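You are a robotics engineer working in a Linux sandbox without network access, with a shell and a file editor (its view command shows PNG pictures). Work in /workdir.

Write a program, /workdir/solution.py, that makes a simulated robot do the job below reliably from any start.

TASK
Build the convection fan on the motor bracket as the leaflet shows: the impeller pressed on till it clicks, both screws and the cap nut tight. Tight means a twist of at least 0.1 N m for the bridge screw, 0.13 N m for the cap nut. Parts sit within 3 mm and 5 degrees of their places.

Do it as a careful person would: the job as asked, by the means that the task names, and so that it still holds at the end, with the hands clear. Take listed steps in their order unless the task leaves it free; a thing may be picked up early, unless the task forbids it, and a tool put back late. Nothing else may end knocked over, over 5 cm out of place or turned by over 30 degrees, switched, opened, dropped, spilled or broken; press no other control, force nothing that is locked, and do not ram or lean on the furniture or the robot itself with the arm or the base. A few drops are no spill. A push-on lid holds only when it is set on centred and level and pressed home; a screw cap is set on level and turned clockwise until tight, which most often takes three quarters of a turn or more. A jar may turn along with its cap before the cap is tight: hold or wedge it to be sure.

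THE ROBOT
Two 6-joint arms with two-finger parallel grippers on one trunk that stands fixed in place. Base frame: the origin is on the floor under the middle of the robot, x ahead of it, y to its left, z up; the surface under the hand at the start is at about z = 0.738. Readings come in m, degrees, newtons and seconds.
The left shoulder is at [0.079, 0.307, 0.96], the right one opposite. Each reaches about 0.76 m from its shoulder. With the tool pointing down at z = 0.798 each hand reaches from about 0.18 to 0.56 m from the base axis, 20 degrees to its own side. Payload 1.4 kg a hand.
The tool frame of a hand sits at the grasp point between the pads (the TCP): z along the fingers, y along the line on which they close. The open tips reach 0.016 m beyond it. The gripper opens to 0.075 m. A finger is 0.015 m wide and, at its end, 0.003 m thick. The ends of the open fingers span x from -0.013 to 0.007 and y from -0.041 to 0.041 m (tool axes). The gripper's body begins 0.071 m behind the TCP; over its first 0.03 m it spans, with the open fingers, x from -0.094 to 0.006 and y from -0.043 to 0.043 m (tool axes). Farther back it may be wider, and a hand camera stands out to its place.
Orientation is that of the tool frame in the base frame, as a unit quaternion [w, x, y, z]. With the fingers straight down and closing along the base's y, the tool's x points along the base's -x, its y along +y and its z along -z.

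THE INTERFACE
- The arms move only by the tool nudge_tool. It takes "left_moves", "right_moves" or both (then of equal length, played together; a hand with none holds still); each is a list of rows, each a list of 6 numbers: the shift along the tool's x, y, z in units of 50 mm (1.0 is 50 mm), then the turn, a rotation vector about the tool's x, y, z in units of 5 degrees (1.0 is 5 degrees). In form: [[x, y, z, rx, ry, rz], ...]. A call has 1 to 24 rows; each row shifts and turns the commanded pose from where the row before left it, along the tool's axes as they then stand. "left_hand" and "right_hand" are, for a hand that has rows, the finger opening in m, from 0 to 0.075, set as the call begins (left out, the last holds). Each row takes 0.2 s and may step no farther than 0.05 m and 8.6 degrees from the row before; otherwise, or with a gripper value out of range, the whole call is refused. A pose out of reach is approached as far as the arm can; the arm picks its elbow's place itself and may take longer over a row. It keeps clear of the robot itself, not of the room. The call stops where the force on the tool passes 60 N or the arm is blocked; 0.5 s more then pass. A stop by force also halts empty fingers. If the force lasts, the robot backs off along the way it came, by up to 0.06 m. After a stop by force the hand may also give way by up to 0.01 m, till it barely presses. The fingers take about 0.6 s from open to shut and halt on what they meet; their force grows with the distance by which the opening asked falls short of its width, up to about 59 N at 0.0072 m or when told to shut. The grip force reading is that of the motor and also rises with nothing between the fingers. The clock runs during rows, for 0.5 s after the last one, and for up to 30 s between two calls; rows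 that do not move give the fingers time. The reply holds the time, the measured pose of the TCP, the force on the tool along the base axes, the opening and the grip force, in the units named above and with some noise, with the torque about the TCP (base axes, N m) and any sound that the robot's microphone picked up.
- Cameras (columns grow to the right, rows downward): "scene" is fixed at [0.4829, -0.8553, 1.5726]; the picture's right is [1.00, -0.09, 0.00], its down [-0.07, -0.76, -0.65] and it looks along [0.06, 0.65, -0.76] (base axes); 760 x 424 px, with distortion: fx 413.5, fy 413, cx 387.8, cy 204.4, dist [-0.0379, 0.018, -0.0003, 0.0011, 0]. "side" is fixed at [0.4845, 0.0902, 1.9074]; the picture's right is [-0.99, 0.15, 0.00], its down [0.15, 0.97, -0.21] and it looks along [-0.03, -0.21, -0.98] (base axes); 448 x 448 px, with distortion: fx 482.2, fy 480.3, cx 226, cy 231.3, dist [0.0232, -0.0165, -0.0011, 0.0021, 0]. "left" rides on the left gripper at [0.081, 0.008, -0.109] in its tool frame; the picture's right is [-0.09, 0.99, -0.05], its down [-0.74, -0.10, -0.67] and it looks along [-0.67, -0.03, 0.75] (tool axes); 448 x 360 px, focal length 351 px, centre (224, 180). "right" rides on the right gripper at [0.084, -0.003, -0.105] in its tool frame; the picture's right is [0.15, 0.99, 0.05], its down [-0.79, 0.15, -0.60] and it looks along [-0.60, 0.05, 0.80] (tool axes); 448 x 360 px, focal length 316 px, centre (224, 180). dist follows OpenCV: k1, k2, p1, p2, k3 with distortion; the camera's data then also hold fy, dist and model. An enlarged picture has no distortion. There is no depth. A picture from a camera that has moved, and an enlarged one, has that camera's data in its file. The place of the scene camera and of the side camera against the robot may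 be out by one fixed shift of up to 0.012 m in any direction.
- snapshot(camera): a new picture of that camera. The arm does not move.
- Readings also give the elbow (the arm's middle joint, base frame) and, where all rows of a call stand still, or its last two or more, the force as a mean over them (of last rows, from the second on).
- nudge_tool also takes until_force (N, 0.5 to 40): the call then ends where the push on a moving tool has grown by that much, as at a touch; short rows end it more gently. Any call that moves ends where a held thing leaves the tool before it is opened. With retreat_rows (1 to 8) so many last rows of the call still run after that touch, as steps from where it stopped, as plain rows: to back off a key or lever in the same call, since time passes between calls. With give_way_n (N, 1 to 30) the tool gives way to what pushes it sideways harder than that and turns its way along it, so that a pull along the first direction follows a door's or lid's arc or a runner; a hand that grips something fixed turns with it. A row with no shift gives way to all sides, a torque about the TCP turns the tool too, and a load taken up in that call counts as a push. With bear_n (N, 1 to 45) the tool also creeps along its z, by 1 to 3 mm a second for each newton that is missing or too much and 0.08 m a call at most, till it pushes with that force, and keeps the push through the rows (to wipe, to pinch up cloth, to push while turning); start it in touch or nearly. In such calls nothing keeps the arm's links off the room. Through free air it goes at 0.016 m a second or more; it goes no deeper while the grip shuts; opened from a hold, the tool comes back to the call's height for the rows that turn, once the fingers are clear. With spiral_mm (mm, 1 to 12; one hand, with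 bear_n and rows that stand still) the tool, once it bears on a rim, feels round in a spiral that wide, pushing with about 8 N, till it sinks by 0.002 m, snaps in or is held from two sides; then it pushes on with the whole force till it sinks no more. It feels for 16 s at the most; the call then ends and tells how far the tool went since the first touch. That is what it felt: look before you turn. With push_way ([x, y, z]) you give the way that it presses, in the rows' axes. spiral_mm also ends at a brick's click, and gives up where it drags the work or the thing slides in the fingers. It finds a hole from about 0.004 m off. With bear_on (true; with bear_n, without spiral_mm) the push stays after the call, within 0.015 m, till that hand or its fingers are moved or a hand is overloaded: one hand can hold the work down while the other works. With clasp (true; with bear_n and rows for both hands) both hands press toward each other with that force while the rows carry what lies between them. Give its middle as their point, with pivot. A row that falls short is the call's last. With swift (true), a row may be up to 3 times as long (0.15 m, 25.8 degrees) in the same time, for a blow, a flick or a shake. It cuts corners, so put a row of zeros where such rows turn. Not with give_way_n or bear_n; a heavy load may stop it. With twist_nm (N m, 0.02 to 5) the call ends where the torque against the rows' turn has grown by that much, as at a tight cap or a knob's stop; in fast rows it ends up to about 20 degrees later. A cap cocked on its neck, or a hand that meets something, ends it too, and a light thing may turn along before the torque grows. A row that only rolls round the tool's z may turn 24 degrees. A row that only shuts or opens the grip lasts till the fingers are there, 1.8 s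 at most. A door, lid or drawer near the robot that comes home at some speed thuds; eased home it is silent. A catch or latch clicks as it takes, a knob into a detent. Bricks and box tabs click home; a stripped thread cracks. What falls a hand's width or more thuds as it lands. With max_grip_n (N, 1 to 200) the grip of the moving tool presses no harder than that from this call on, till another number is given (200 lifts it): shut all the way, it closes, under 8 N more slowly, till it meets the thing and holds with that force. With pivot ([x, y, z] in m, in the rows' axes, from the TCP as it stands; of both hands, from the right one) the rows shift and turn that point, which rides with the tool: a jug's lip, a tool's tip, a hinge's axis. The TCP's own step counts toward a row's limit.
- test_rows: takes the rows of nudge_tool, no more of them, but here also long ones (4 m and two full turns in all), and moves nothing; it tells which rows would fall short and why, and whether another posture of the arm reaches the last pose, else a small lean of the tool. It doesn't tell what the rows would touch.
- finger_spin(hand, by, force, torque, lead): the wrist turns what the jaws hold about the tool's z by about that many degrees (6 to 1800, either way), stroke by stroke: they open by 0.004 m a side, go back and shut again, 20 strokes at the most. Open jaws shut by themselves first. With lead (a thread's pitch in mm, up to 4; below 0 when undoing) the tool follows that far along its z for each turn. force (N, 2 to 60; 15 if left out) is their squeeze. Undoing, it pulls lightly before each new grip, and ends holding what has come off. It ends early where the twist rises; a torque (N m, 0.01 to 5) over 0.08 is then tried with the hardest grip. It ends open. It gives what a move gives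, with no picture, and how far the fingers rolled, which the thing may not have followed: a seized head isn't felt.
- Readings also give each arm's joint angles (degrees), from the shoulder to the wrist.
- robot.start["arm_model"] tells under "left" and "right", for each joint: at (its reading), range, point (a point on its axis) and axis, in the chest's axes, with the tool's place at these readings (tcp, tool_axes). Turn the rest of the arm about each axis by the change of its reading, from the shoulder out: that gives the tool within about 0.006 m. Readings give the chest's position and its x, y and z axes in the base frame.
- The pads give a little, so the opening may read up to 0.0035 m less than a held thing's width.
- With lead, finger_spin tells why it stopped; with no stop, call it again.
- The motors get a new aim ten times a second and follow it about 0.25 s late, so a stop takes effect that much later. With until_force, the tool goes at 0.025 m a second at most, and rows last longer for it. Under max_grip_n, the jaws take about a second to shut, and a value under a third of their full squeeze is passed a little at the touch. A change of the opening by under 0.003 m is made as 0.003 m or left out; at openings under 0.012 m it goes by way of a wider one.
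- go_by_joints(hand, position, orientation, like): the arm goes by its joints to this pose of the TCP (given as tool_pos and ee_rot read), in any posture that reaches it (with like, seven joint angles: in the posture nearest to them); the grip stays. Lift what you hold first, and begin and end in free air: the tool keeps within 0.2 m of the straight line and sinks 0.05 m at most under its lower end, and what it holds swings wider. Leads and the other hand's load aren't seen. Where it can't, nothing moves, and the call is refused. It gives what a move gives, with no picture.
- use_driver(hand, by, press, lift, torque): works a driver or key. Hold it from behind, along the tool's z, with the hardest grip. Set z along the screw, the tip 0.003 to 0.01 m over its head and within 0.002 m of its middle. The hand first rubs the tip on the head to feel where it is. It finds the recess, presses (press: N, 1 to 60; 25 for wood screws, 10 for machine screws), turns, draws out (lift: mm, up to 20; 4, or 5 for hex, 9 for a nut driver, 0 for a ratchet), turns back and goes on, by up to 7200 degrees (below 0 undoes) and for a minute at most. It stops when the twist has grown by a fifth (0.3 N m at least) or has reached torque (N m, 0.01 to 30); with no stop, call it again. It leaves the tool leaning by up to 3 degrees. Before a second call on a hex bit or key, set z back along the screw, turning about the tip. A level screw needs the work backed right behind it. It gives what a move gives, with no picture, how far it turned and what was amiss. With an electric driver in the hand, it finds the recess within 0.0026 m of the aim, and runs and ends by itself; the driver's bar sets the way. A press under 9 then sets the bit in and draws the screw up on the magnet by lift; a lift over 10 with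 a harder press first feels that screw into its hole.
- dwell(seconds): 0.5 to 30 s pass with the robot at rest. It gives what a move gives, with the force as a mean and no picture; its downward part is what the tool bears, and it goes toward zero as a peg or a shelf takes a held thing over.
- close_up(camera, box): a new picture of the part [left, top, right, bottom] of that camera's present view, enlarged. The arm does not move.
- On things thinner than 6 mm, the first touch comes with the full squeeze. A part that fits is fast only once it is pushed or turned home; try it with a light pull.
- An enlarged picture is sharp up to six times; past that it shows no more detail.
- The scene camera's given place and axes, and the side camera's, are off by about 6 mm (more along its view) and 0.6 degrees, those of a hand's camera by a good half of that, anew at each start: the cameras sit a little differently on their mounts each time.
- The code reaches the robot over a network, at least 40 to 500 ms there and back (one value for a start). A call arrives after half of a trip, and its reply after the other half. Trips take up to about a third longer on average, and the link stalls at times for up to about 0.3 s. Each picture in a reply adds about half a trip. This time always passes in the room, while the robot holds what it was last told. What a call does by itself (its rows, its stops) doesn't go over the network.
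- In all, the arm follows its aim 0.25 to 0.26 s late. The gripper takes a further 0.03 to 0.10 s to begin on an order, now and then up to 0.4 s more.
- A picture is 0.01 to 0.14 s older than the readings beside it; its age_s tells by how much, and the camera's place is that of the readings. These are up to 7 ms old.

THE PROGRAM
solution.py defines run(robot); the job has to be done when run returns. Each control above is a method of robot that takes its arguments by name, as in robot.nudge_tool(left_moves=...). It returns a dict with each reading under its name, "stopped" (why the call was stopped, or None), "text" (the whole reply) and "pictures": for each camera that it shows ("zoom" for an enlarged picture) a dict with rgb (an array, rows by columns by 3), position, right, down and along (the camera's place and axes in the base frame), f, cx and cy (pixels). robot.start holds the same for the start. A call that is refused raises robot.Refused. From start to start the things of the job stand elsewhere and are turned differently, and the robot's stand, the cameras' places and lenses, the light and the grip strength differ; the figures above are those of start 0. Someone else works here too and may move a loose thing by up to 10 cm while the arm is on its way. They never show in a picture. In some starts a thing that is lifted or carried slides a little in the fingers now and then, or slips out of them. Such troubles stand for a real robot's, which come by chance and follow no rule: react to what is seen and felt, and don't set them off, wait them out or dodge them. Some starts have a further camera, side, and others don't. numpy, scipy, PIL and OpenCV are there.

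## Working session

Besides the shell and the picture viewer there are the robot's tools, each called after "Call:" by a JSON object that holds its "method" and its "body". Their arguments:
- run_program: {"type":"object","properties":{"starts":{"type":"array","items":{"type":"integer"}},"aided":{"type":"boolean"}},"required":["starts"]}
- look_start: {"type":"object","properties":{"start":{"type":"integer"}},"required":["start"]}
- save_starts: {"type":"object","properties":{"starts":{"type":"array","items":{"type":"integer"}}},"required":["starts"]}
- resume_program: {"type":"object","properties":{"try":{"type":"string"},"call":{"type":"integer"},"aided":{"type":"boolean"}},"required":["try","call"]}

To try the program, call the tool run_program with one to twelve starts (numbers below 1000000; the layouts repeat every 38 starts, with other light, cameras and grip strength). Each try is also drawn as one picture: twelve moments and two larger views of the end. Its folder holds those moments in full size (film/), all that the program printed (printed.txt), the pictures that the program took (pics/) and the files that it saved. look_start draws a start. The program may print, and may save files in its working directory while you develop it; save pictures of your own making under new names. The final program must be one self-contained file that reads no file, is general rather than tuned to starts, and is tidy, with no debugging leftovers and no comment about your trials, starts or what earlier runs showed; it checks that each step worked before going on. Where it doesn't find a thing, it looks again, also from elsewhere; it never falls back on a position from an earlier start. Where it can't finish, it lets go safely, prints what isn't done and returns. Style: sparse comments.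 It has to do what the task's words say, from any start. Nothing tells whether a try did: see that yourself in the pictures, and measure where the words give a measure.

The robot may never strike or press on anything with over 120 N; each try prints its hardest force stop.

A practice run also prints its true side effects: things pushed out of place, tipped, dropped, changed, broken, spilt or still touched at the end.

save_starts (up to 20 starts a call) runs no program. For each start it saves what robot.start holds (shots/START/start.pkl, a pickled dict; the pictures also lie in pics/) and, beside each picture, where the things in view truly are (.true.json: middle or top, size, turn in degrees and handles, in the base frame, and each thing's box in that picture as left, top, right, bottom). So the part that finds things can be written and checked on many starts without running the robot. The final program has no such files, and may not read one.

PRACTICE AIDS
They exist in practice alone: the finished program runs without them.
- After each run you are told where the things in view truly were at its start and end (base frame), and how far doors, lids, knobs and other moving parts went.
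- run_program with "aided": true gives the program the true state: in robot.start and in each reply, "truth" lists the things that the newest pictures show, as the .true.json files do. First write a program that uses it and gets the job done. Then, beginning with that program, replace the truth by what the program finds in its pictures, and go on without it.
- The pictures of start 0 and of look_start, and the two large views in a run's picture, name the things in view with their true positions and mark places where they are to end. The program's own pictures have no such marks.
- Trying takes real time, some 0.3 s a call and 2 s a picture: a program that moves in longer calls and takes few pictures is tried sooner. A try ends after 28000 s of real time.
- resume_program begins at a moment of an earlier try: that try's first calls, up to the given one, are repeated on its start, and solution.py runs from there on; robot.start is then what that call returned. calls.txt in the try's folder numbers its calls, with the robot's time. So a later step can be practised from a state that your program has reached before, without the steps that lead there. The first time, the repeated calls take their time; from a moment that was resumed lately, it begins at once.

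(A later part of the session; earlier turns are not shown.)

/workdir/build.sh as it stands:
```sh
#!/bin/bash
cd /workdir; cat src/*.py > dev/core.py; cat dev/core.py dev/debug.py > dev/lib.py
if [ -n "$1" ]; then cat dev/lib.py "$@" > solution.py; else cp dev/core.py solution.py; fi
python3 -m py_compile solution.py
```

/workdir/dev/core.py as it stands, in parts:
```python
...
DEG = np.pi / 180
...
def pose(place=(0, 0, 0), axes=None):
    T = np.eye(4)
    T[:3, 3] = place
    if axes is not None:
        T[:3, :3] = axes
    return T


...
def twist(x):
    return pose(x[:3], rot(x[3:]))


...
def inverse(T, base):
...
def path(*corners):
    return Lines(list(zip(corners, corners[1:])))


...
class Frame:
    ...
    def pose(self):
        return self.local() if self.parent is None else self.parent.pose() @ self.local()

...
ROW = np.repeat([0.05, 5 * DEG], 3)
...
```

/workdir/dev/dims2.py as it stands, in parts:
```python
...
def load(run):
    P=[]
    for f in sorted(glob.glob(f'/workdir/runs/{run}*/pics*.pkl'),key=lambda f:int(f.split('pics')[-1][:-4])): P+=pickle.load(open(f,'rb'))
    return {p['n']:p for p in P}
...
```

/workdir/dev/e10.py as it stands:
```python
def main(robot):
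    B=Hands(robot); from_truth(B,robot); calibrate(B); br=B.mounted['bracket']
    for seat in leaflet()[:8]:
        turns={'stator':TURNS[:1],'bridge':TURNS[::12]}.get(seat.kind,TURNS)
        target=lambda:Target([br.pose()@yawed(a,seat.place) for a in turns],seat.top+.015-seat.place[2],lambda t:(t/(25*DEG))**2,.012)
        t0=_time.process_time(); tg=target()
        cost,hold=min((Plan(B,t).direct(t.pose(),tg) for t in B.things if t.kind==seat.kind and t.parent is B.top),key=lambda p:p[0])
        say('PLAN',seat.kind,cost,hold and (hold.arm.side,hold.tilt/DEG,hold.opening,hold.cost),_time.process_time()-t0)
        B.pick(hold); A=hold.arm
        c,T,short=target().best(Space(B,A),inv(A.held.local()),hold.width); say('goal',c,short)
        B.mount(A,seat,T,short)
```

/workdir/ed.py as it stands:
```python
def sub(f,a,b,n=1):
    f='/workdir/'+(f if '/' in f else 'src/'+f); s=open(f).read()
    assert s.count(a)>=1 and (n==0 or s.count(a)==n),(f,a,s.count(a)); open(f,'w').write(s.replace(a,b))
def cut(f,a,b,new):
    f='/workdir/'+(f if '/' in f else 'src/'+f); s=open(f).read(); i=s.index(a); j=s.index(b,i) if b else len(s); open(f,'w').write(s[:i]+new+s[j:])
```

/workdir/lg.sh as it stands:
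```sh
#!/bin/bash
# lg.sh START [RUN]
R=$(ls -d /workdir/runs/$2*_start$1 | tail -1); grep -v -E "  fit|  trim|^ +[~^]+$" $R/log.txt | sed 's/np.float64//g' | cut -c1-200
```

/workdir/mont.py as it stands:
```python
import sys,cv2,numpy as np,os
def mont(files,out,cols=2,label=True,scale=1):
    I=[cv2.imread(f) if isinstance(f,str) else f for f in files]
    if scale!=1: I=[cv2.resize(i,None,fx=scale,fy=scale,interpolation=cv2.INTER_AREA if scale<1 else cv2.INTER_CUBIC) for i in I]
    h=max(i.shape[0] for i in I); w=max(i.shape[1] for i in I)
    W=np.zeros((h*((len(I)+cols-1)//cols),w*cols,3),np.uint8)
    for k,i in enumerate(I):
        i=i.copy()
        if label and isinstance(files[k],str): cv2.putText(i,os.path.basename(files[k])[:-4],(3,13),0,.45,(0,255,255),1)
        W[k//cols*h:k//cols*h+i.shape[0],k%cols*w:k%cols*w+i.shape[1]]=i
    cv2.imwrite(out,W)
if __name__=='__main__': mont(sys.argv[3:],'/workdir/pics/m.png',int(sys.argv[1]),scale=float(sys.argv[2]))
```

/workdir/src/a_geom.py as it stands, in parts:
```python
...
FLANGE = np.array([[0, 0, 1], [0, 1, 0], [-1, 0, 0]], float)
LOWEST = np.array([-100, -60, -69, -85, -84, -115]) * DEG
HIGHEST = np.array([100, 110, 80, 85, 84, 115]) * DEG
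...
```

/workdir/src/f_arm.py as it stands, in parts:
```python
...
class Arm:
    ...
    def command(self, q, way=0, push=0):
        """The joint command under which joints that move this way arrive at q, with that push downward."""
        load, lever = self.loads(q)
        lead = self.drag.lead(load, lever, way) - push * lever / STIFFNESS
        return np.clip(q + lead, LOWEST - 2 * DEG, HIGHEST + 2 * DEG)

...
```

View /workdir/pics/leaf.png

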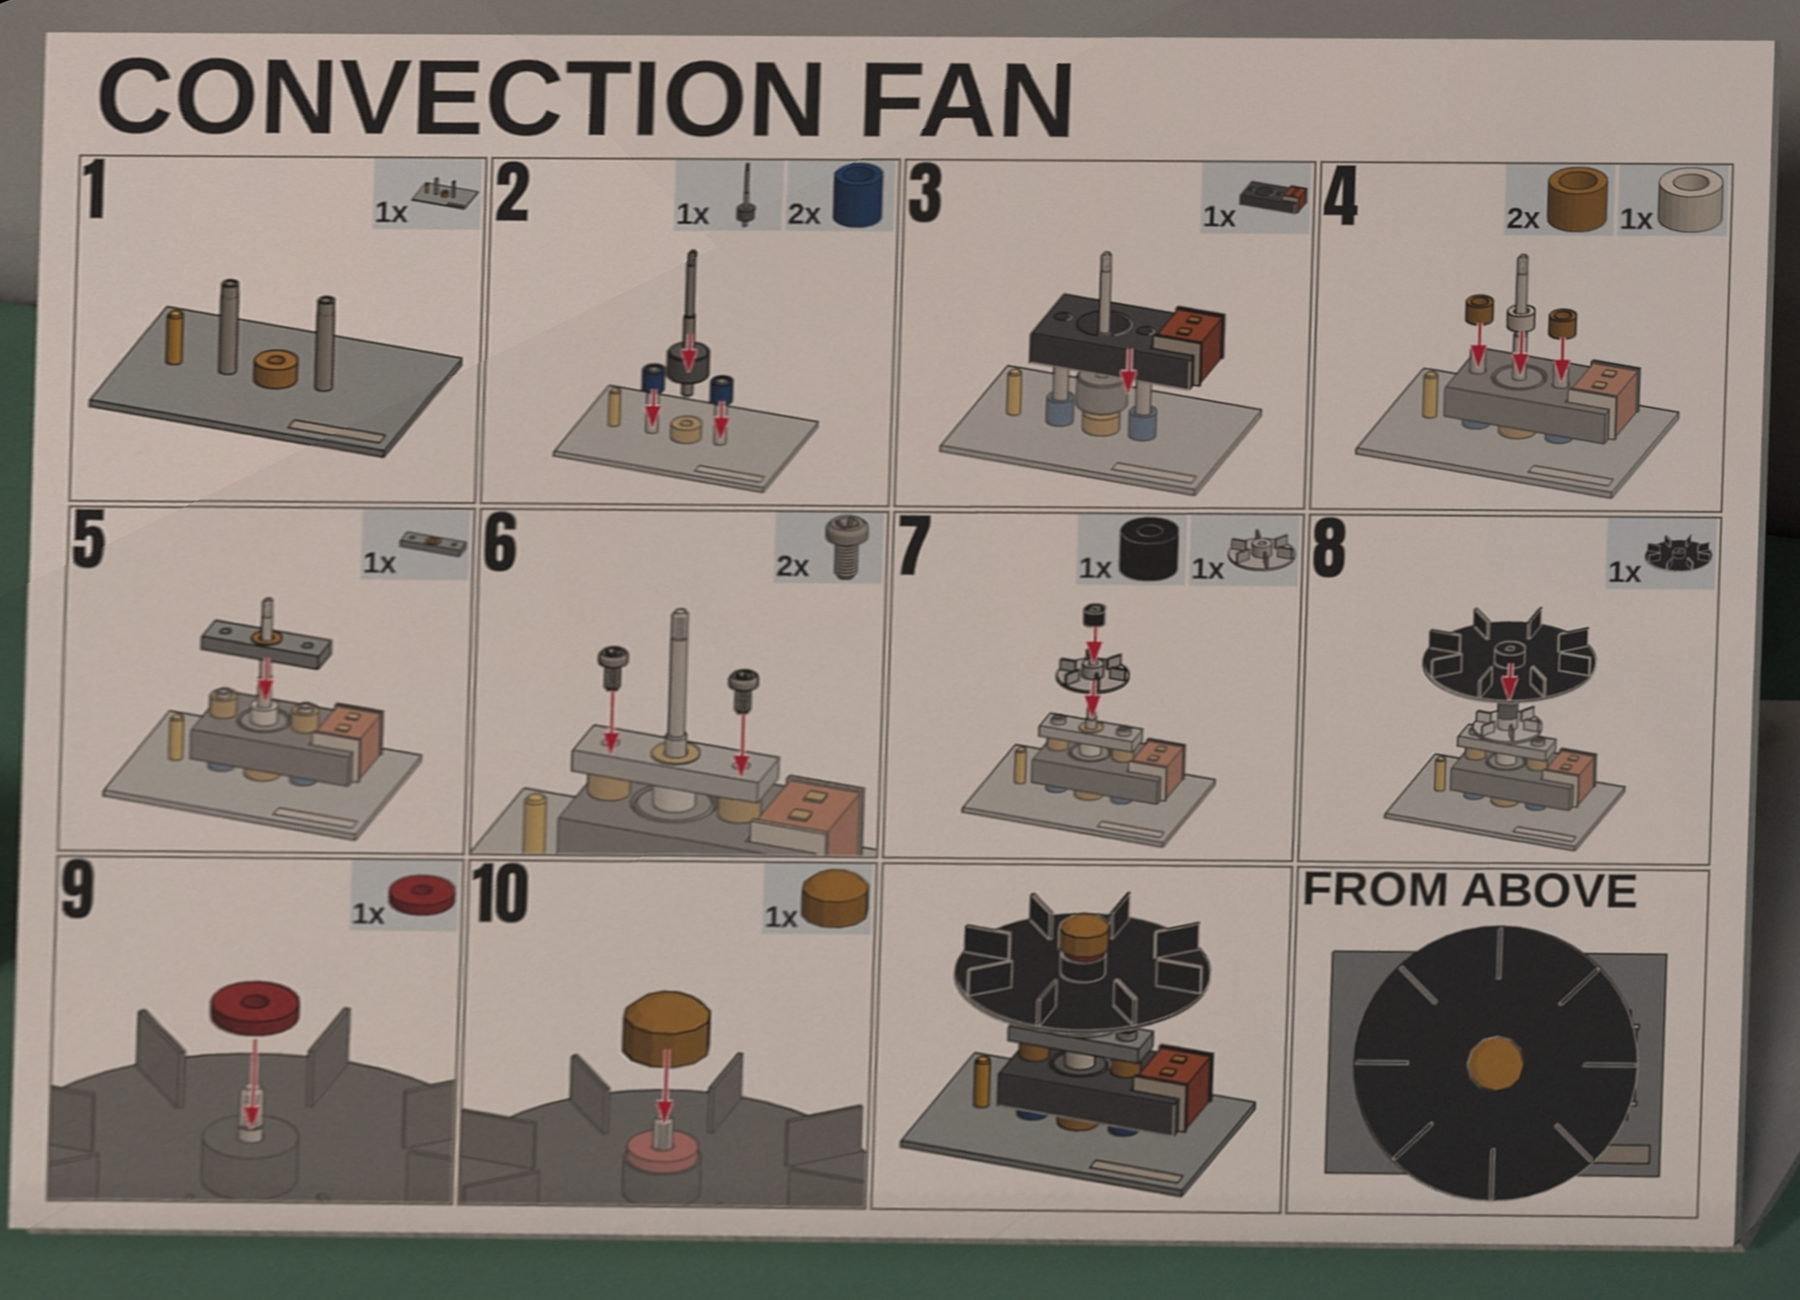

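```bash
cd /workdir && python3 mont.py 2 1.4 runs/020_start1/f0076.jpg runs/020_start1/f0079.jpg shots/1/pics/*left.png shots/1/pics/*right.png; ls shots/1/pics; python3 - <<'E'
import pickle
c,f=pickle.load(open('runs/020_start1/log.pkl','rb'))
for n,name,kw,r in c[-4:]:
    print(n,name,r['right_tool_pos'],r['right_contact_force'],r['right_grip_width'],len(kw.get('right_moves',[])))
print(c[-2][2])
print(c[-2][3]['text'])
E
```

```text
000_left.json
000_left.png
000_left.true.json
000_right.json
000_right.png
000_right.true.json
000_scene.json
000_scene.png
000_scene.true.json
000_side.json
000_side.png
000_side.true.json
84 nudge_tool [0.4045, 0.1188, 0.8002] [0.1, 1.0, -0.5] 0.0071 5
85 nudge_tool [0.4037, 0.1175, 0.8259] [-3.1, -3.8, -2.3] 0.0071 9
86 nudge_tool [0.4224, 0.0313, 0.864] [0.2, 0.1, -0.2] 0.0 18
87 go_by_joints [0.4229, 0.0308, 0.8642] [-1.1, -0.4, -0.6] 0.0 0
{'right_moves': [[-0.02866110060061544, -0.052737333818564935, -0.024084548075575807, 0.1168322488691213, -0.08345031040834698, 0.1499278381437169], [0.45169182682660347, -0.04502732626205819, -0.17442421416071108, 0.11354816877186898, 1.1312293560110178, 0.03830245384837805], [0.31603864214156285, -0.028174275539255, -0.7338855603247008, 0.025586441226197004, 0.6076165828139918, -0.012467816926029319], [-0.12773735667517716, -0.5353007590790765, -0.127465069934245, 0.07298074498162396, -0.5180787175809524, 0.6286774265346259], [0.04522240548698209, -0.5391375375347845, -0.14472609360094868, 0.10626661163942416, -0.17026179928638444, 0.6187876867212053], [0.0769312977997405, -0.5348208547012379, -0.1360640656226142, 0.11553271335393811, -0.16871232111347859, 0.6173309205703438], [0.10812774567093397, -0.5288453481421707, -0.12694809120994188, 0.12470156138785952, -0.16723225165828526, 0.6157400866275323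], [0.1387173769719552, -0.5212695801874778, -0.11742277387393196, 0.1337737108491048, -0.1658283666043681, 0.6140187098156719], [0.16860763697887693, -0.5121581082377602, -0.10753247422483181, 0.14275010705555546, -0.1645071504492836, 0.6121700894204175], [0.19770802306108504, -0.501581080128235, -0.09732098868493688, 0.15163205863296503, -0.16327476589944878, 0.6101972770834702], [0.2259303161808801, -0.48961382395018127, -0.0868312594258791, 0.16042120866657145, -0.16213702488142376, 0.6081030574195587], [0.2531888091396528, -0.4763364346718435, -0.07610511856306124, 0.16911950413423713, -0.16109936131100427, 0.6058899313216691], [0.2794005314438852, -0.46183335945938486, -0.06518306901199145, 0.1777291638497275, -0.1601668057528634, 0.6035601019968803], [0.30448547059610087, -0.4461929831663347, -0.05410410375520369, 0.18625264514445605, -0.1593439620942025, 0.6011154637555616], [0.2847749041616421, 0.006768071458848057, 0.6586816691357544, 0.032191349206113676, 0.600472792014958, -0.020093829956458018], [0.04462705026836433, 0.0026576106196829485, 0.15095345118690817, -7.741585655497447e-05, -0.0014441536242211113, 4.831184231311639e-05], [0.01566114861011325, 0.0008279271355782214, 0.04984440858532668, -2.8515133576935788e-05, -0.0005319353854991842, 1.7795044816363746e-05], [0.0, 0.0, 0.0, 0.0, 0.0, 0.0]]}
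t: 163.2
left_tool_pos: [0.2554, 0.527, 0.9867]
left_ee_rot: [0.098, -0.389, 0.914, 0.058]
left_contact_force: [-0.8, -0.8, -0.5]
left_wrist_torque: [0.0, 0.02, -0.05]
left_grip_width: 0.075
left_grasp_force: 0.1
left_joint angles: [-48.3, 3.6, 0.0, 98.6, 64.9, 91.2, -2.3]
left_elbow: [0.0839, 0.3269, 1.223]
right_tool_pos: [0.4224, 0.0313, 0.864]
right_ee_rot: [0.067, -0.347, 0.935, 0.02]
right_contact_force: [0.2, 0.1, -0.2]
right_wrist_torque: [-0.02, -0.01, -0.03]
right_grip_width: 0.0
right_grasp_force: 42.9
right_joint angles: [42.5, 60.4, 0.0, 39.2, 72.4, 90.8, 1.8]
right_elbow: [0.244, -0.131, 1.0899]
right joints allow a turn about the tool's z of: [120.0, -120.0]
chest position: [0.0001, 0.0001, 0.96]
chest axes: [[1.0, 0.0, 0.0], [0.0, 1.0, 0.0], [0.0, 0.0, 1.0]]
stopped in row 6 (right hand): the held thing left the tool; the commanded pose is now the measured one
```

View /workdir/pics/m.png

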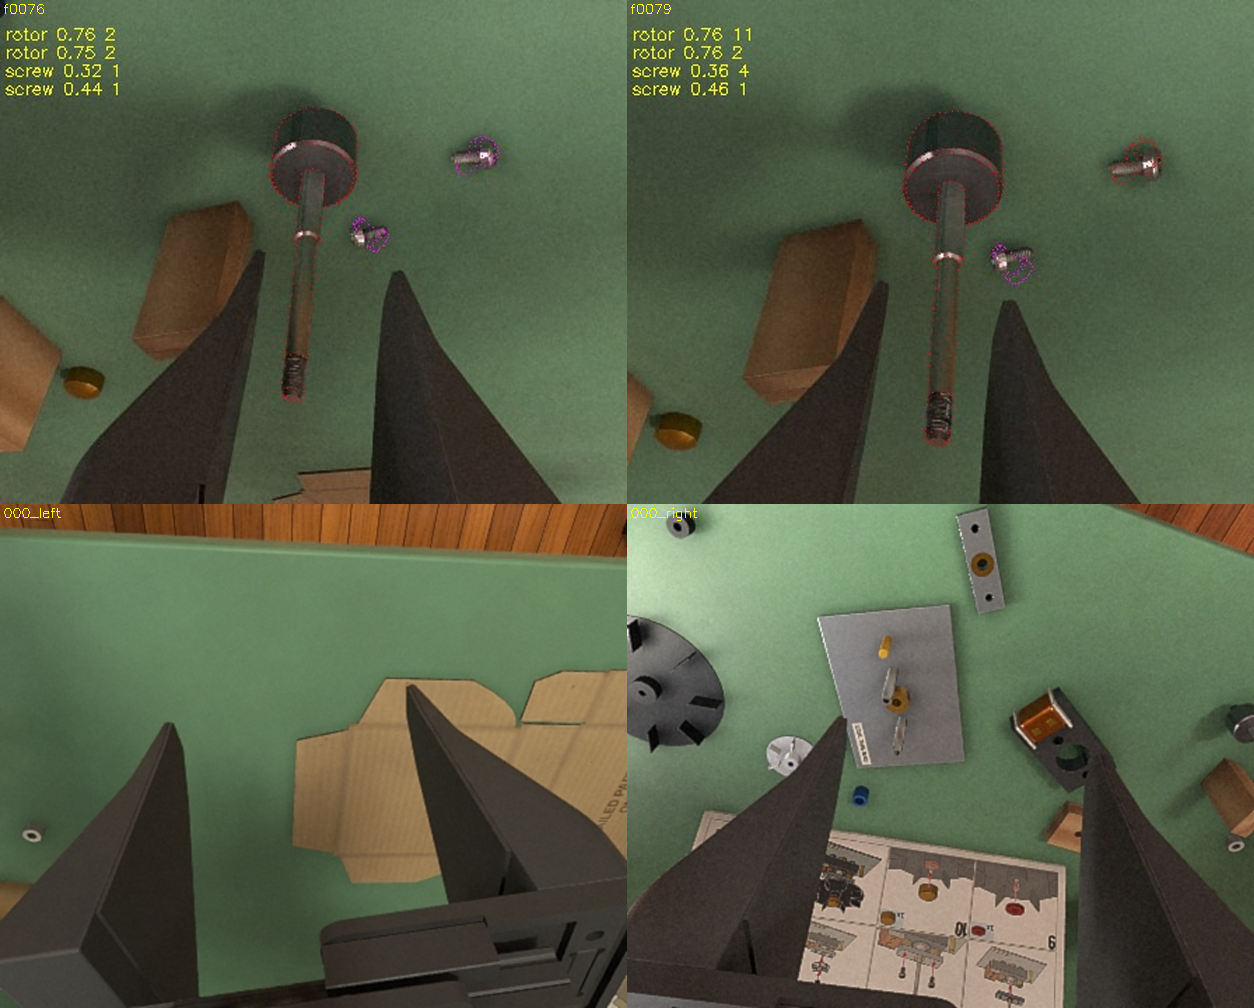

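```bash
cd /workdir && ./lg.sh 15 020 | tail -28; python3 - <<'E'
import pickle
c,f=pickle.load(open('runs/020_start15/log.pkl','rb'))
for n,name,kw,r in c[-3:]:
    print(n,name,r['left_joint angles'],r['right_joint angles'])
print(c[-2][3]['text'].split('\n')[-1])
st=pickle.load(open('shots/15/start.pkl','rb'))
print(st['arm_model']['right']['range'], st['arm_model']['left']['range'])
E
```

```text
#81 wiggled [-1.18 -0.47 29.28]
#82   REPLY nudge_tool stopped in row 2 (left hand): the force on the tool changed by as much as was asked; the commanded pose now lies on the row's line, as far along as the tool got ["stopped in row
#83 slide [-1.04 -0.24 28.98] [-1.6, 2.5, -0.2]
#85 wiggled [-0.4  -0.12 29.06]
#86   REPLY nudge_tool stopped in row 2 (left hand): the force on the tool changed by as much as was asked; the commanded pose now lies on the row's line, as far along as the tool got ["stopped in row
#87 slide [-0.13  0.34 29.14] [-2.0, 1.6, -0.5]
#89 wiggled [-1.3   0.14 29.02]
#94 seated True [25.56 -0.19  7.13] [0.2  0.01]
#94 PLAN rotor 0.24404498028009275 ('right', (0.0), (0.026000000000000002), (0.2412867095597098)) 0.67680395
#97   REPLY nudge_tool None ['right hand out of reach, approached as far as the arm can: row 19 (row 19: joint 4 at its end (1 is at the shoulder); short by 0.023 m and 0.0 degrees)']
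#98 Traceback (most recent call last):
  File "solution.py", line 1457, in run
    try: main(Spy(robot))
  File "solution.py", line 1490, in main
    B.pick(hold); A=hold.arm
  File "solution.py", line 1261, in pick
    self.travel(arm, aim(distance), wide)
  File "solution.py", line 1227, in travel
    self.move(arm, T, opening)
  File "solution.py", line 1231, in move
    arm.follow(Space(self, arm).route(goal, max(arm.width, opening or 0)), opening)
  File "solution.py", line 709, in follow
    ended = self.send(rows + [STILL] * rest, opening, **options)
  File "solution.py", line 691, in send
    raise Trouble(f'the {self.side} arm was stopped: {reply["stopped"] or "out of reach"}')
<run_path>.Trouble: the right arm was stopped: out of reach

#98 real 216.2922327518463 cpu 4.733050695
96 nudge_tool [-48.8, 5.7, 0.0, 96.8, 66.1, 89.5, -2.3] [-48.7, 2.8, 0.0, 99.5, 64.0, 92.6, -5.1]
97 nudge_tool [-48.8, 5.7, 0.0, 96.8, 66.1, 89.5, -2.4] [9.9, 70.0, 0.0, 20.7, 81.8, 91.6, 51.2]
98 go_by_joints [-48.8, 5.7, 0.0, 96.8, 66.1, 89.5, -2.4] [9.9, 70.5, 0.0, 17.7, 81.8, 91.6, 51.4]
chest axes: [[1.0, 0.0, 0.0], [0.0, 1.0, 0.0], [0.0, 0.0, 1.0]]
[[-148.0, 173.0], [-88.0, 118.0], [0.0, 0.0], [2.0, 175.0], [-88.0, 88.0], [2.0, 178.0], [-118.0, 118.0]] [[-148.0, 173.0], [-88.0, 118.0], [0.0, 0.0], [2.0, 175.0], [-88.0, 88.0], [2.0, 178.0], [-118.0, 118.0]]
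```

View /workdir/runs/020_start15/film.png

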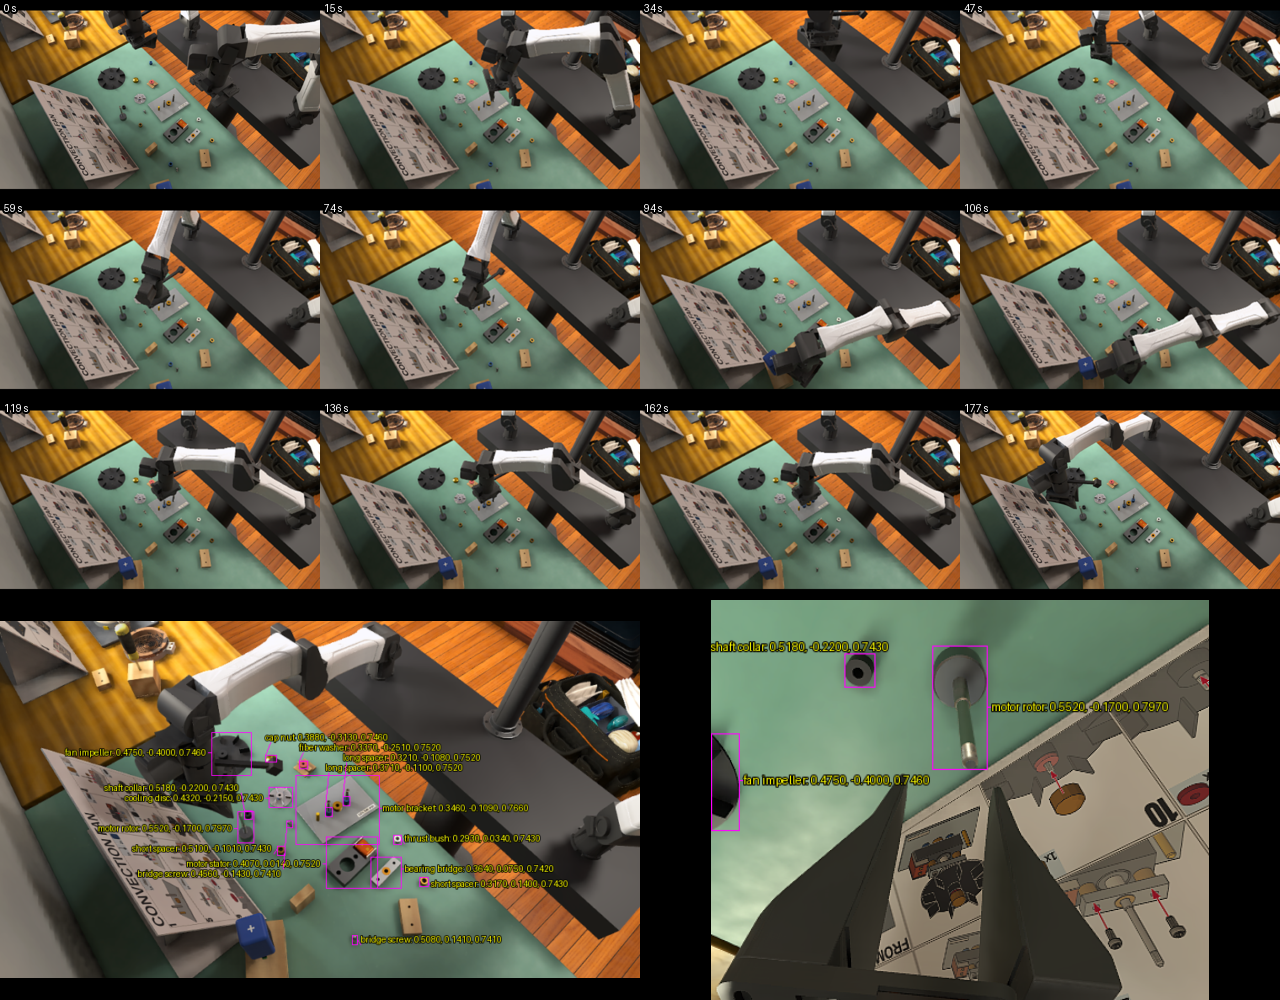

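```bash
cd /workdir && python3 - <<'E'
import pickle,sys
sys.path.insert(0,'dev')
from core import *
np.set_printoptions(suppress=True,precision=2,linewidth=200)
c,f=pickle.load(open('runs/020_start15/log.pkl','rb'))
st=pickle.load(open('shots/15/start.pkl','rb'))
base=np.array(st['arm_model']['right']['point'][0])*[1,1,0]+st['chest position']
aim=None
for n,name,kw,r in c:
    if name=='go_by_joints' and kw['hand']=='right':
        aim=pose(kw['position'],Rotation.from_quat(np.roll(kw['orientation'],-1)).as_matrix())
        if n>90: print(n,'relax',inverse(aim,base)/DEG)
    if name=='nudge_tool' and 'right_moves' in kw:
        for k,row in enumerate(kw['right_moves']):
            aim=aim@twist(np.array(row)*ROW)
            if n>=97: print(n,k+1,inverse(aim,base)/DEG,aim[:3,3]*1000)
print(c[-2][3]['text'])
E
```

```text
97 1 [-48.56   3.61   8.46  64.6    2.13  -4.9 ] [ 252.07 -532.64  987.25]
97 2 [-44.84   7.7    4.02  65.75   1.77  -1.4 ] [ 280.13 -527.75  986.58]
97 3 [-41.47  11.45  -0.17  66.75   1.75   1.9 ] [ 305.79 -522.16  985.49]
97 4 [-38.1   15.2   -4.36  67.74   1.73   5.2 ] [ 331.43 -514.26  983.35]
97 5 [-34.74  18.94  -8.54  68.74   1.71   8.5 ] [ 356.79 -504.    980.18]
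97 6 [-31.37  22.69 -12.73  69.73   1.69  11.8 ] [ 381.63 -491.38  975.99]
97 7 [-28.    26.43 -16.92  70.73   1.67  15.1 ] [ 405.67 -476.4   970.81]
97 8 [-24.63  30.17 -21.11  71.72   1.65  18.4 ] [ 428.66 -459.12  964.67]
97 9 [-21.26  33.91 -25.3   72.72   1.63  21.7 ] [ 450.34 -439.62  957.6 ]
97 10 [-17.9   37.65 -29.48  73.72   1.61  25.  ] [ 470.45 -418.    949.64]
97 11 [-14.53  41.39 -33.67  74.71   1.59  28.31] [ 488.77 -394.42  940.83]
97 12 [-11.16  45.12 -37.86  75.71   1.57  31.61] [ 505.06 -369.03  931.22]
97 13 [ -7.79  48.85 -42.05  76.7    1.54  34.91] [ 519.13 -342.04  920.85]
97 14 [ -4.42  52.57 -46.24  77.7    1.52  38.21] [ 530.79 -313.66  909.78]
97 15 [ -1.06  56.3  -50.42  78.69   1.5   41.51] [ 539.87 -284.14  898.06]
97 16 [  2.31  60.02 -54.61  79.69   1.48  44.81] [ 546.26 -253.73  885.75]
97 17 [  5.68  63.73 -58.8   80.69   1.46  48.11] [ 549.86 -222.71  872.91]
97 18 [  9.05  67.45 -62.99  81.68   1.44  51.41] [ 550.58 -191.37  859.61]
97 19 [ 12.42  71.16 -67.18  82.68   1.41  54.71] [ 548.4 -160.   845.9]
97 20 [ 12.42  71.56 -64.41  80.67   1.41  54.71] [ 546.13 -160.5   830.66]
97 21 [ 12.42  71.75 -64.04  80.43   1.41  54.71] [ 545.32 -160.68  827.4 ]
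97 22 [ 12.42  71.82 -63.92  80.35   1.41  54.71] [ 545.05 -160.74  826.32]
97 23 [ 12.42  71.82 -63.92  80.35   1.41  54.71] [ 545.05 -160.74  826.32]
98 relax [  9.94  69.98 -69.38  81.8    1.62  51.1 ]
t: 176.6
left_tool_pos: [0.259, 0.5281, 0.9841]
left_ee_rot: [0.092, -0.392, 0.915, 0.038]
left_contact_force: [1.4, 0.9, 0.8]
left_wrist_torque: [-0.03, -0.04, 0.01]
left_grip_width: 0.0235
left_grasp_force: 0.1
left_joint angles: [-48.8, 5.7, 0.0, 96.8, 66.1, 89.5, -2.4]
left_elbow: [0.0911, 0.3352, 1.2231]
right_tool_pos: [0.5649, -0.182, 0.8641]
right_ee_rot: [0.063, 0.353, 0.933, 0.021]
right_contact_force: [-2.3, -0.1, -0.1]
right_wrist_torque: [0.0, -0.06, 0.06]
right_grip_width: 0.0338
right_grasp_force: 0.0
right_joint angles: [9.9, 70.0, 0.0, 20.7, 81.8, 91.6, 51.2]
right_elbow: [0.3241, -0.254, 1.05]
right hand out of reach, approached as far as the arm can: row 19 (row 19: joint 4 at its end (1 is at the shoulder); short by 0.023 m and 0.0 degrees)
right joints allow a turn about the tool's z of: [60.0, 0.0]
chest position: [-0.0, -0.0001, 0.96]
chest axes: [[1.0, 0.0, 0.0], [0.0, 1.0, 0.0], [0.0, 0.0, 1.0]]
```

```bash
cd /workdir && python3 - <<'E'
from ed import *
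sub('a_geom.py',"[-100, -60, -69, -85, -84, -115]","[-100, -60, -63, -85, -84, -115]")
sub('f_arm.py',"LOWEST - 2 * DEG, HIGHEST + 2 * DEG)","LOWEST - 1.5 * DEG, HIGHEST + 2 * DEG)")
E
./build.sh dev/e10.py
```

```text
(no output)
```

Call:
{"method": "run_program", "body": {"starts": [15,39,53], "aided": true}}

```text
start 15: the program ran to its end; ended at 506 s after 298 calls; force stops 0; side effects: cf rack was pushed out of place; picture: runs/021_start15/film.png
truly, at the start (base frame, m): motor bracket middle [0.346, -0.109, 0.766], turned 178.0 degrees; long spacer middle [0.263, -0.356, 0.745], turned -176.0 degrees; short spacer middle [0.51, -0.101, 0.743], turned -133.0 degrees; long spacer middle [0.516, 0.11, 0.745], turned 119.0 degrees; short spacer middle [0.317, 0.14, 0.743], turned -38.0 degrees; motor rotor middle [0.552, -0.17, 0.797], turned 16.0 degrees; motor stator middle [0.407, 0.014, 0.752], turned -174.0 degrees; thrust bush middle [0.293, 0.034, 0.743], turned 10.0 degrees; bearing bridge middle [0.364, 0.075, 0.742], turned -173.0 degrees; cooling disc middle [0.432, -0.215, 0.743], turned -45.0 degrees; shaft collar middle [0.518, -0.22, 0.743], turned -88.0 degrees; fiber washer middle [0.337, -0.251, 0.752], turned 82.0 degrees; bridge screw middle [0.456, -0.143, 0.741], turned -6.0 degrees; bridge screw middle [0.508, 0.141, 0.741], turned 141.0 degrees; fan impeller middle [0.475, -0.4, 0.746], turned -159.0 degrees; cap nut middle [0.388, -0.313, 0.746], turned -105.0 degrees
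truly, at the end (base frame, m): motor bracket middle [0.346, -0.109, 0.766], turned 178.0 degrees; long spacer middle [0.373, -0.11, 0.752], turned -138.0 degrees; short spacer middle [0.373, -0.11, 0.786], turned -68.0 degrees; short spacer middle [0.321, -0.108, 0.786], turned -1.0 degrees; motor rotor middle [0.346, -0.109, 0.804], turned 43.0 degrees; motor stator middle [0.331, -0.108, 0.775], turned 178.0 degrees; thrust bush middle [0.346, -0.109, 0.786], turned -48.0 degrees; bearing bridge middle [0.347, -0.109, 0.797], turned 177.0 degrees; cooling disc middle [0.432, -0.215, 0.743], turned -45.0 degrees; shaft collar middle [0.518, -0.22, 0.743], turned -88.0 degrees; fiber washer middle [0.337, -0.251, 0.752], turned 82.0 degrees; bridge screw middle [0.456, -0.143, 0.741], turned -6.0 degrees; bridge screw middle [0.508, 0.141, 0.741], turned 141.0 degrees; fan impeller middle [0.475, -0.4, 0.746], turned -159.0 degrees; cap nut middle [0.388, -0.313, 0.746], turned -105.0 degrees; washer rest middle [0.335, -0.248, 0.744], turned -81.0 degrees

start 39: the program ran to its end; ended at 39 s after 19 calls; force stops 0; side effects: none; picture: runs/021_start39/film.png
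truly, at the start (base frame, m): motor bracket middle [0.436, -0.187, 0.764], turned 14.0 degrees; long spacer middle [0.51, 0.034, 0.743], turned -102.0 degrees; short spacer middle [0.263, -0.266, 0.741], turned -142.0 degrees; long spacer middle [0.563, -0.216, 0.743], turned -2.0 degrees; short spacer middle [0.306, -0.421, 0.741], turned -109.0 degrees; motor rotor middle [0.404, 0.119, 0.795], turned -72.0 degrees; motor stator middle [0.459, -0.027, 0.75], turned -132.0 degrees; thrust bush middle [0.566, 0.203, 0.74], turned -174.0 degrees; bearing bridge middle [0.311, -0.133, 0.74], turned 23.0 degrees; cooling disc middle [0.528, -0.287, 0.741], turned 175.0 degrees; shaft collar middle [0.316, -0.359, 0.741], turned -96.0 degrees; fiber washer middle [0.272, -0.324, 0.751], turned -87.0 degrees; bridge screw middle [0.414, 0.182, 0.739], turned 39.0 degrees; bridge screw middle [0.359, 0.164, 0.739], turned 125.0 degrees; fan impeller middle [0.465, -0.417, 0.744], turned -4.0 degrees; cap nut middle [0.666, 0.22, 0.744], turned 19.0 degrees
truly, at the end (base frame, m): motor bracket middle [0.436, -0.187, 0.764], turned 14.0 degrees; long spacer middle [0.51, 0.034, 0.743], turned -102.0 degrees; short spacer middle [0.263, -0.266, 0.741], turned -142.0 degrees; long spacer middle [0.593, -0.293, 0.743], turned 5.0 degrees; short spacer middle [0.306, -0.421, 0.741], turned -109.0 degrees; motor rotor middle [0.404, 0.119, 0.795], turned -72.0 degrees; motor stator middle [0.459, -0.027, 0.75], turned -132.0 degrees; thrust bush middle [0.566, 0.203, 0.74], turned -174.0 degrees; bearing bridge middle [0.311, -0.133, 0.74], turned 23.0 degrees; cooling disc middle [0.528, -0.287, 0.741], turned 175.0 degrees; shaft collar middle [0.316, -0.359, 0.741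], turned -96.0 degrees; fiber washer middle [0.272, -0.324, 0.751], turned -87.0 degrees; bridge screw middle [0.414, 0.182, 0.739], turned 39.0 degrees; bridge screw middle [0.359, 0.164, 0.739], turned 125.0 degrees; fan impeller middle [0.465, -0.417, 0.744], turned -4.0 degrees; cap nut middle [0.666, 0.22, 0.744], turned 19.0 degrees
EXC  File "solution.py", line 1457, in run
    try: main(Spy(robot))
         ~~~~^^^^^^^^^^^^
  File "solution.py", line 1490, in main
    B.pick(hold); A=hold.arm
    ~~~~~~^^^^^^
  File "solution.py", line 1263, in pick
    raise Lost(thing)
<run_path>.Lost: the long spacer is not where it should be

start 53: the program ran to its end; ended at 96 s after 55 calls; force stops 0; side effects: cf rack was pushed out of place; cf rack power is still touched; picture: runs/021_start53/film.png
truly, at the start (base frame, m): motor bracket middle [0.346, -0.109, 0.766], turned 178.0 degrees; long spacer middle [0.263, -0.356, 0.745], turned -176.0 degrees; short spacer middle [0.51, -0.101, 0.743], turned -133.0 degrees; long spacer middle [0.516, 0.11, 0.745], turned 119.0 degrees; short spacer middle [0.317, 0.14, 0.743], turned -38.0 degrees; motor rotor middle [0.552, -0.17, 0.797], turned 16.0 degrees; motor stator middle [0.407, 0.014, 0.752], turned -174.0 degrees; thrust bush middle [0.293, 0.034, 0.743], turned 10.0 degrees; bearing bridge middle [0.364, 0.075, 0.742], turned -173.0 degrees; cooling disc middle [0.432, -0.215, 0.743], turned -45.0 degrees; shaft collar middle [0.518, -0.22, 0.743], turned -88.0 degrees; fiber washer middle [0.337, -0.251, 0.752], turned 82.0 degrees; bridge screw middle [0.474, -0.127, 0.741], turned 82.0 degrees; bridge screw middle [0.507, 0.143, 0.741], turned 145.0 degrees; fan impeller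 middle [0.475, -0.4, 0.746], turned -159.0 degrees; cap nut middle [0.388, -0.313, 0.746], turned -105.0 degrees
truly, at the end (base frame, m): motor bracket middle [0.346, -0.108, 0.766], turned 178.0 degrees; long spacer middle [0.372, -0.11, 0.752], turned -117.0 degrees; short spacer middle [0.51, -0.101, 0.743], turned -133.0 degrees; long spacer middle [0.516, 0.11, 0.745], turned 119.0 degrees; motor rotor middle [0.552, -0.17, 0.797], turned 16.0 degrees; motor stator middle [0.407, 0.014, 0.752], turned -174.0 degrees; thrust bush middle [0.293, 0.034, 0.743], turned 10.0 degrees; bearing bridge middle [0.364, 0.075, 0.742], turned -173.0 degrees; cooling disc middle [0.432, -0.215, 0.743], turned -45.0 degrees; shaft collar middle [0.518, -0.22, 0.743], turned -88.0 degrees; fiber washer middle [0.337, -0.251, 0.752], turned 82.0 degrees; bridge screw middle [0.474, -0.127, 0.741], turned 82.0 degrees; bridge screw middle [0.507, 0.143, 0.741], turned 145.0 degrees; fan impeller middle [0.475, -0.4, 0.746], turned -159.0 degrees; cap nut middle [0.388, -0.313, 0.746], turned -105.0 degrees; rotor block middle [0.542, 0.02, 0.762], turned 95.0 degrees
EXC ile "solution.py", line 691, in send
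    raise Trouble(f'the {self.side} arm was stopped: {reply["stopped"] or "out of reach"}')
<run_path>.Trouble: the left arm was stopped: stopped in row 7 (left hand): the arm was blocked (forearm on something outside); the commanded pose is now the measured one
```

```bash
cd /workdir && ./lg.sh 15 021 | sed -n '/PLAN rotor/,$p' | grep -v REPLY | cut -c1-130
```

```text
#87 PLAN rotor 0.12254436082609803 ('right', (8.0), (0.026000000000000002), (0.017216275476537465)) 0.7065521009999998
#98 pick miss [-0.86  1.34 -2.08]
#99 width 7.3 56.0
#100 goal 0.11463509625394958 0.0
#110 peck rotor 0 [-0.18 -0.   -4.17] [-0.6, -0.4, -2.3]
#112 slide [-0.27  0.38 -0.36] [-0.1, 0.0, 1.6]
#117 seated True [0.03 0.05 7.74] [0.28 0.3 ]
#117 PLAN stator 1.4926011226390201 ('right', (8.0), (0.07200000000000001), (0.11668556732770585)) 0.06515696399999982
#124 pick miss [ 0.76 -0.02 -0.57]
#125 width 54.0 56.3
#126 goal 1.3698513168783553 0.012
#138 peck stator 0 [-1.61 -1.03 -5.26] [0.1, -0.8, -4.5]
#140 slide [-0.86 -1.14 23.62] [0.0, -0.2, -4.7]
#142 wiggled [ 0.67 -0.62 20.02]
#143 slide [-0.02 -0.1  14.36] [-0.1, -0.2, 0.0]
#145 wiggled [ 0.74 -0.82 15.35]
#146 slide [-0.16  0.45 14.37] [-0.6, -0.1, 3.4]
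#148 wiggled [ 1.03 -0.98 15.36]
#149 slide [-0.2   0.3  14.02] [0.5, -0.8, -0.6]
#151 wiggled [ 0.87 -0.73 14.82]
#156 seated True [-0.01 -0.25 23.37] [-0.18  1.25]
#156 PLAN short spacer 0.09917297541902645 ('right', (0.0), (0.034), (0.09423418073780562)) 0.34593805299999936
#164 pick miss [ 0.71 -0.35  0.59]
#165 width 13.799999999999999 55.8
#166 goal 0.004824536427942782 0.0
#176 peck short spacer 0 [-1.3  -0.88 -3.31] [-0.5, -0.3, 1.5]
#178 slide [-1.05 -0.74  8.19] [-0.4, 0.2, 2.5]
#180 wiggled [ 0.56 -0.51  3.81]
#181 slide [ 0.15  0.16 -0.88] [0.4, 0.7, 2.3]
#186 seated True [-26.88   0.02  42.99] [-0.07 -0.01]
#186 PLAN short spacer 0.12715137261088452 ('left', (0.0), (0.034), (0.002190470350319872)) 0.4380832390000009
#196 pick miss [-2.33  1.62 -1.16]
#197 width 14.7 56.1
#198 goal 0.5824659773971472 0.0
#209 peck short spacer 0 [-0.39  0.92 -3.87] [-0.3, 0.3, 1.2]
#211 slide [ 2.   -1.23 17.59] [-1.6, 2.5, -1.0]
#213 wiggled [-3.13 -3.01 16.49]
#215 slide [-3.97 -2.25 16.57] [-1.9, 1.9, 0.2]
#217 wiggled [-1.39 -0.73 10.34]
#219 slide [-1.69 -0.69  9.84] [0.0, 0.3, 4.3]
#221 wiggled [-0.16 -1.55  5.35]
#223 slide [ 0.26 -1.29  9.31] [-1.0, 1.6, -0.4]
#225 wiggled [ 0.39 -0.2   5.19]
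#230 seated True [26.07 -0.33 42.38] [0.35 0.16]
#230 PLAN bush 0.05206052519600644 ('right', (0.0), (0.034), (0.000866080359100223)) 0.5565264239999994
#242 pick miss [ 0.37 -1.24 -0.44]
#243 width 14.7 55.9
#244 goal 0.0552805515242692 0.0
#250 peck bush 0 [-1.48 -0.86 -4.31] [-0.5, 0.0, -0.2]
#252 slide [ 0.63 -0.62  3.27] [-0.1, 0.2, 1.9]
#254 wiggled [-2.28  0.19  2.86]
#255 slide [-2.6  -0.3   1.64] [-0.5, -0.3, 2.9]
#257 wiggled [0.93 0.34 2.85]
#258 slide [0.06 0.51 1.9 ] [0.8, 0.8, 4.3]
#260 wiggled [0.63 0.56 3.07]
#261 slide [0.24 0.22 2.04] [-0.1, -0.4, 4.0]
#263 wiggled [-1.31 -0.96  2.99]
#268 seated True [ 0.09  0.02 43.46] [0.32 0.06]
#268 PLAN bridge 0.18833571456100928 ('right', (0.0), (0.04), (0.13789970606220225)) 0.19892918700000095
#274 pick miss [-0.58 -0.22  1.19]
#275 width 21.3 55.4
#276 goal 0.05116549728783394 0.0
#284 peck bridge 0 [-0.31 -0.69 -2.33] [-1.3, 0.1, 1.0]
#286 slide [-1.6  -0.63 19.13] [-0.1, 0.8, 3.6]
#288 wiggled [ 3.55 -0.45 15.38]
#289 slide [-0.4   0.2   2.57] [0.0, -0.3, 3.5]
#291 wiggled [0.75 0.02 1.29]
#293 slide [-0.05  0.48  1.  ] [0.9, 0.0, 4.1]
#298 seated True [-0.15  0.96 55.99] [-0.13  0.27]
#298 real 669.2385334968567 cpu 13.949944279
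```

```bash
cd /workdir && ls runs/021_start15/f*.jpg | tr '\n' ' ' | sed 's/runs.021_start15.//g'
```

```text
f0005.jpg f0007.jpg f0009.jpg f0013.jpg f0015.jpg f0017.jpg f0019.jpg f0022.jpg f0027.jpg f0030.jpg f0039.jpg f0040.jpg f0043.jpg f0046.jpg f0054.jpg f0057.jpg f0086.jpg f0087.jpg f0091.jpg f0094.jpg f0102.jpg f0105.jpg f0116.jpg f0117.jpg f0119.jpg f0122.jpg f0128.jpg f0131.jpg f0155.jpg f0156.jpg f0158.jpg f0161.jpg f0168.jpg f0171.jpg f0185.jpg f0186.jpg f0189.jpg f0192.jpg f0201.jpg f0204.jpg f0229.jpg f0230.jpg f0235.jpg f0238.jpg f0246.jpg f0249.jpg f0267.jpg f0268.jpg f0270.jpg f0273.jpg f0278.jpg f0281.jpg f0297.jpg f0298.jpg 
```

```bash
cd /workdir/runs/021_start15 && python3 ../../mont.py 4 1 f0105.jpg f0117.jpg f0131.jpg f0156.jpg f0171.jpg f0186.jpg f0204.jpg f0249.jpg f0268.jpg f0281.jpg f0297.jpg f0298.jpg
```

```text
(no output)
```

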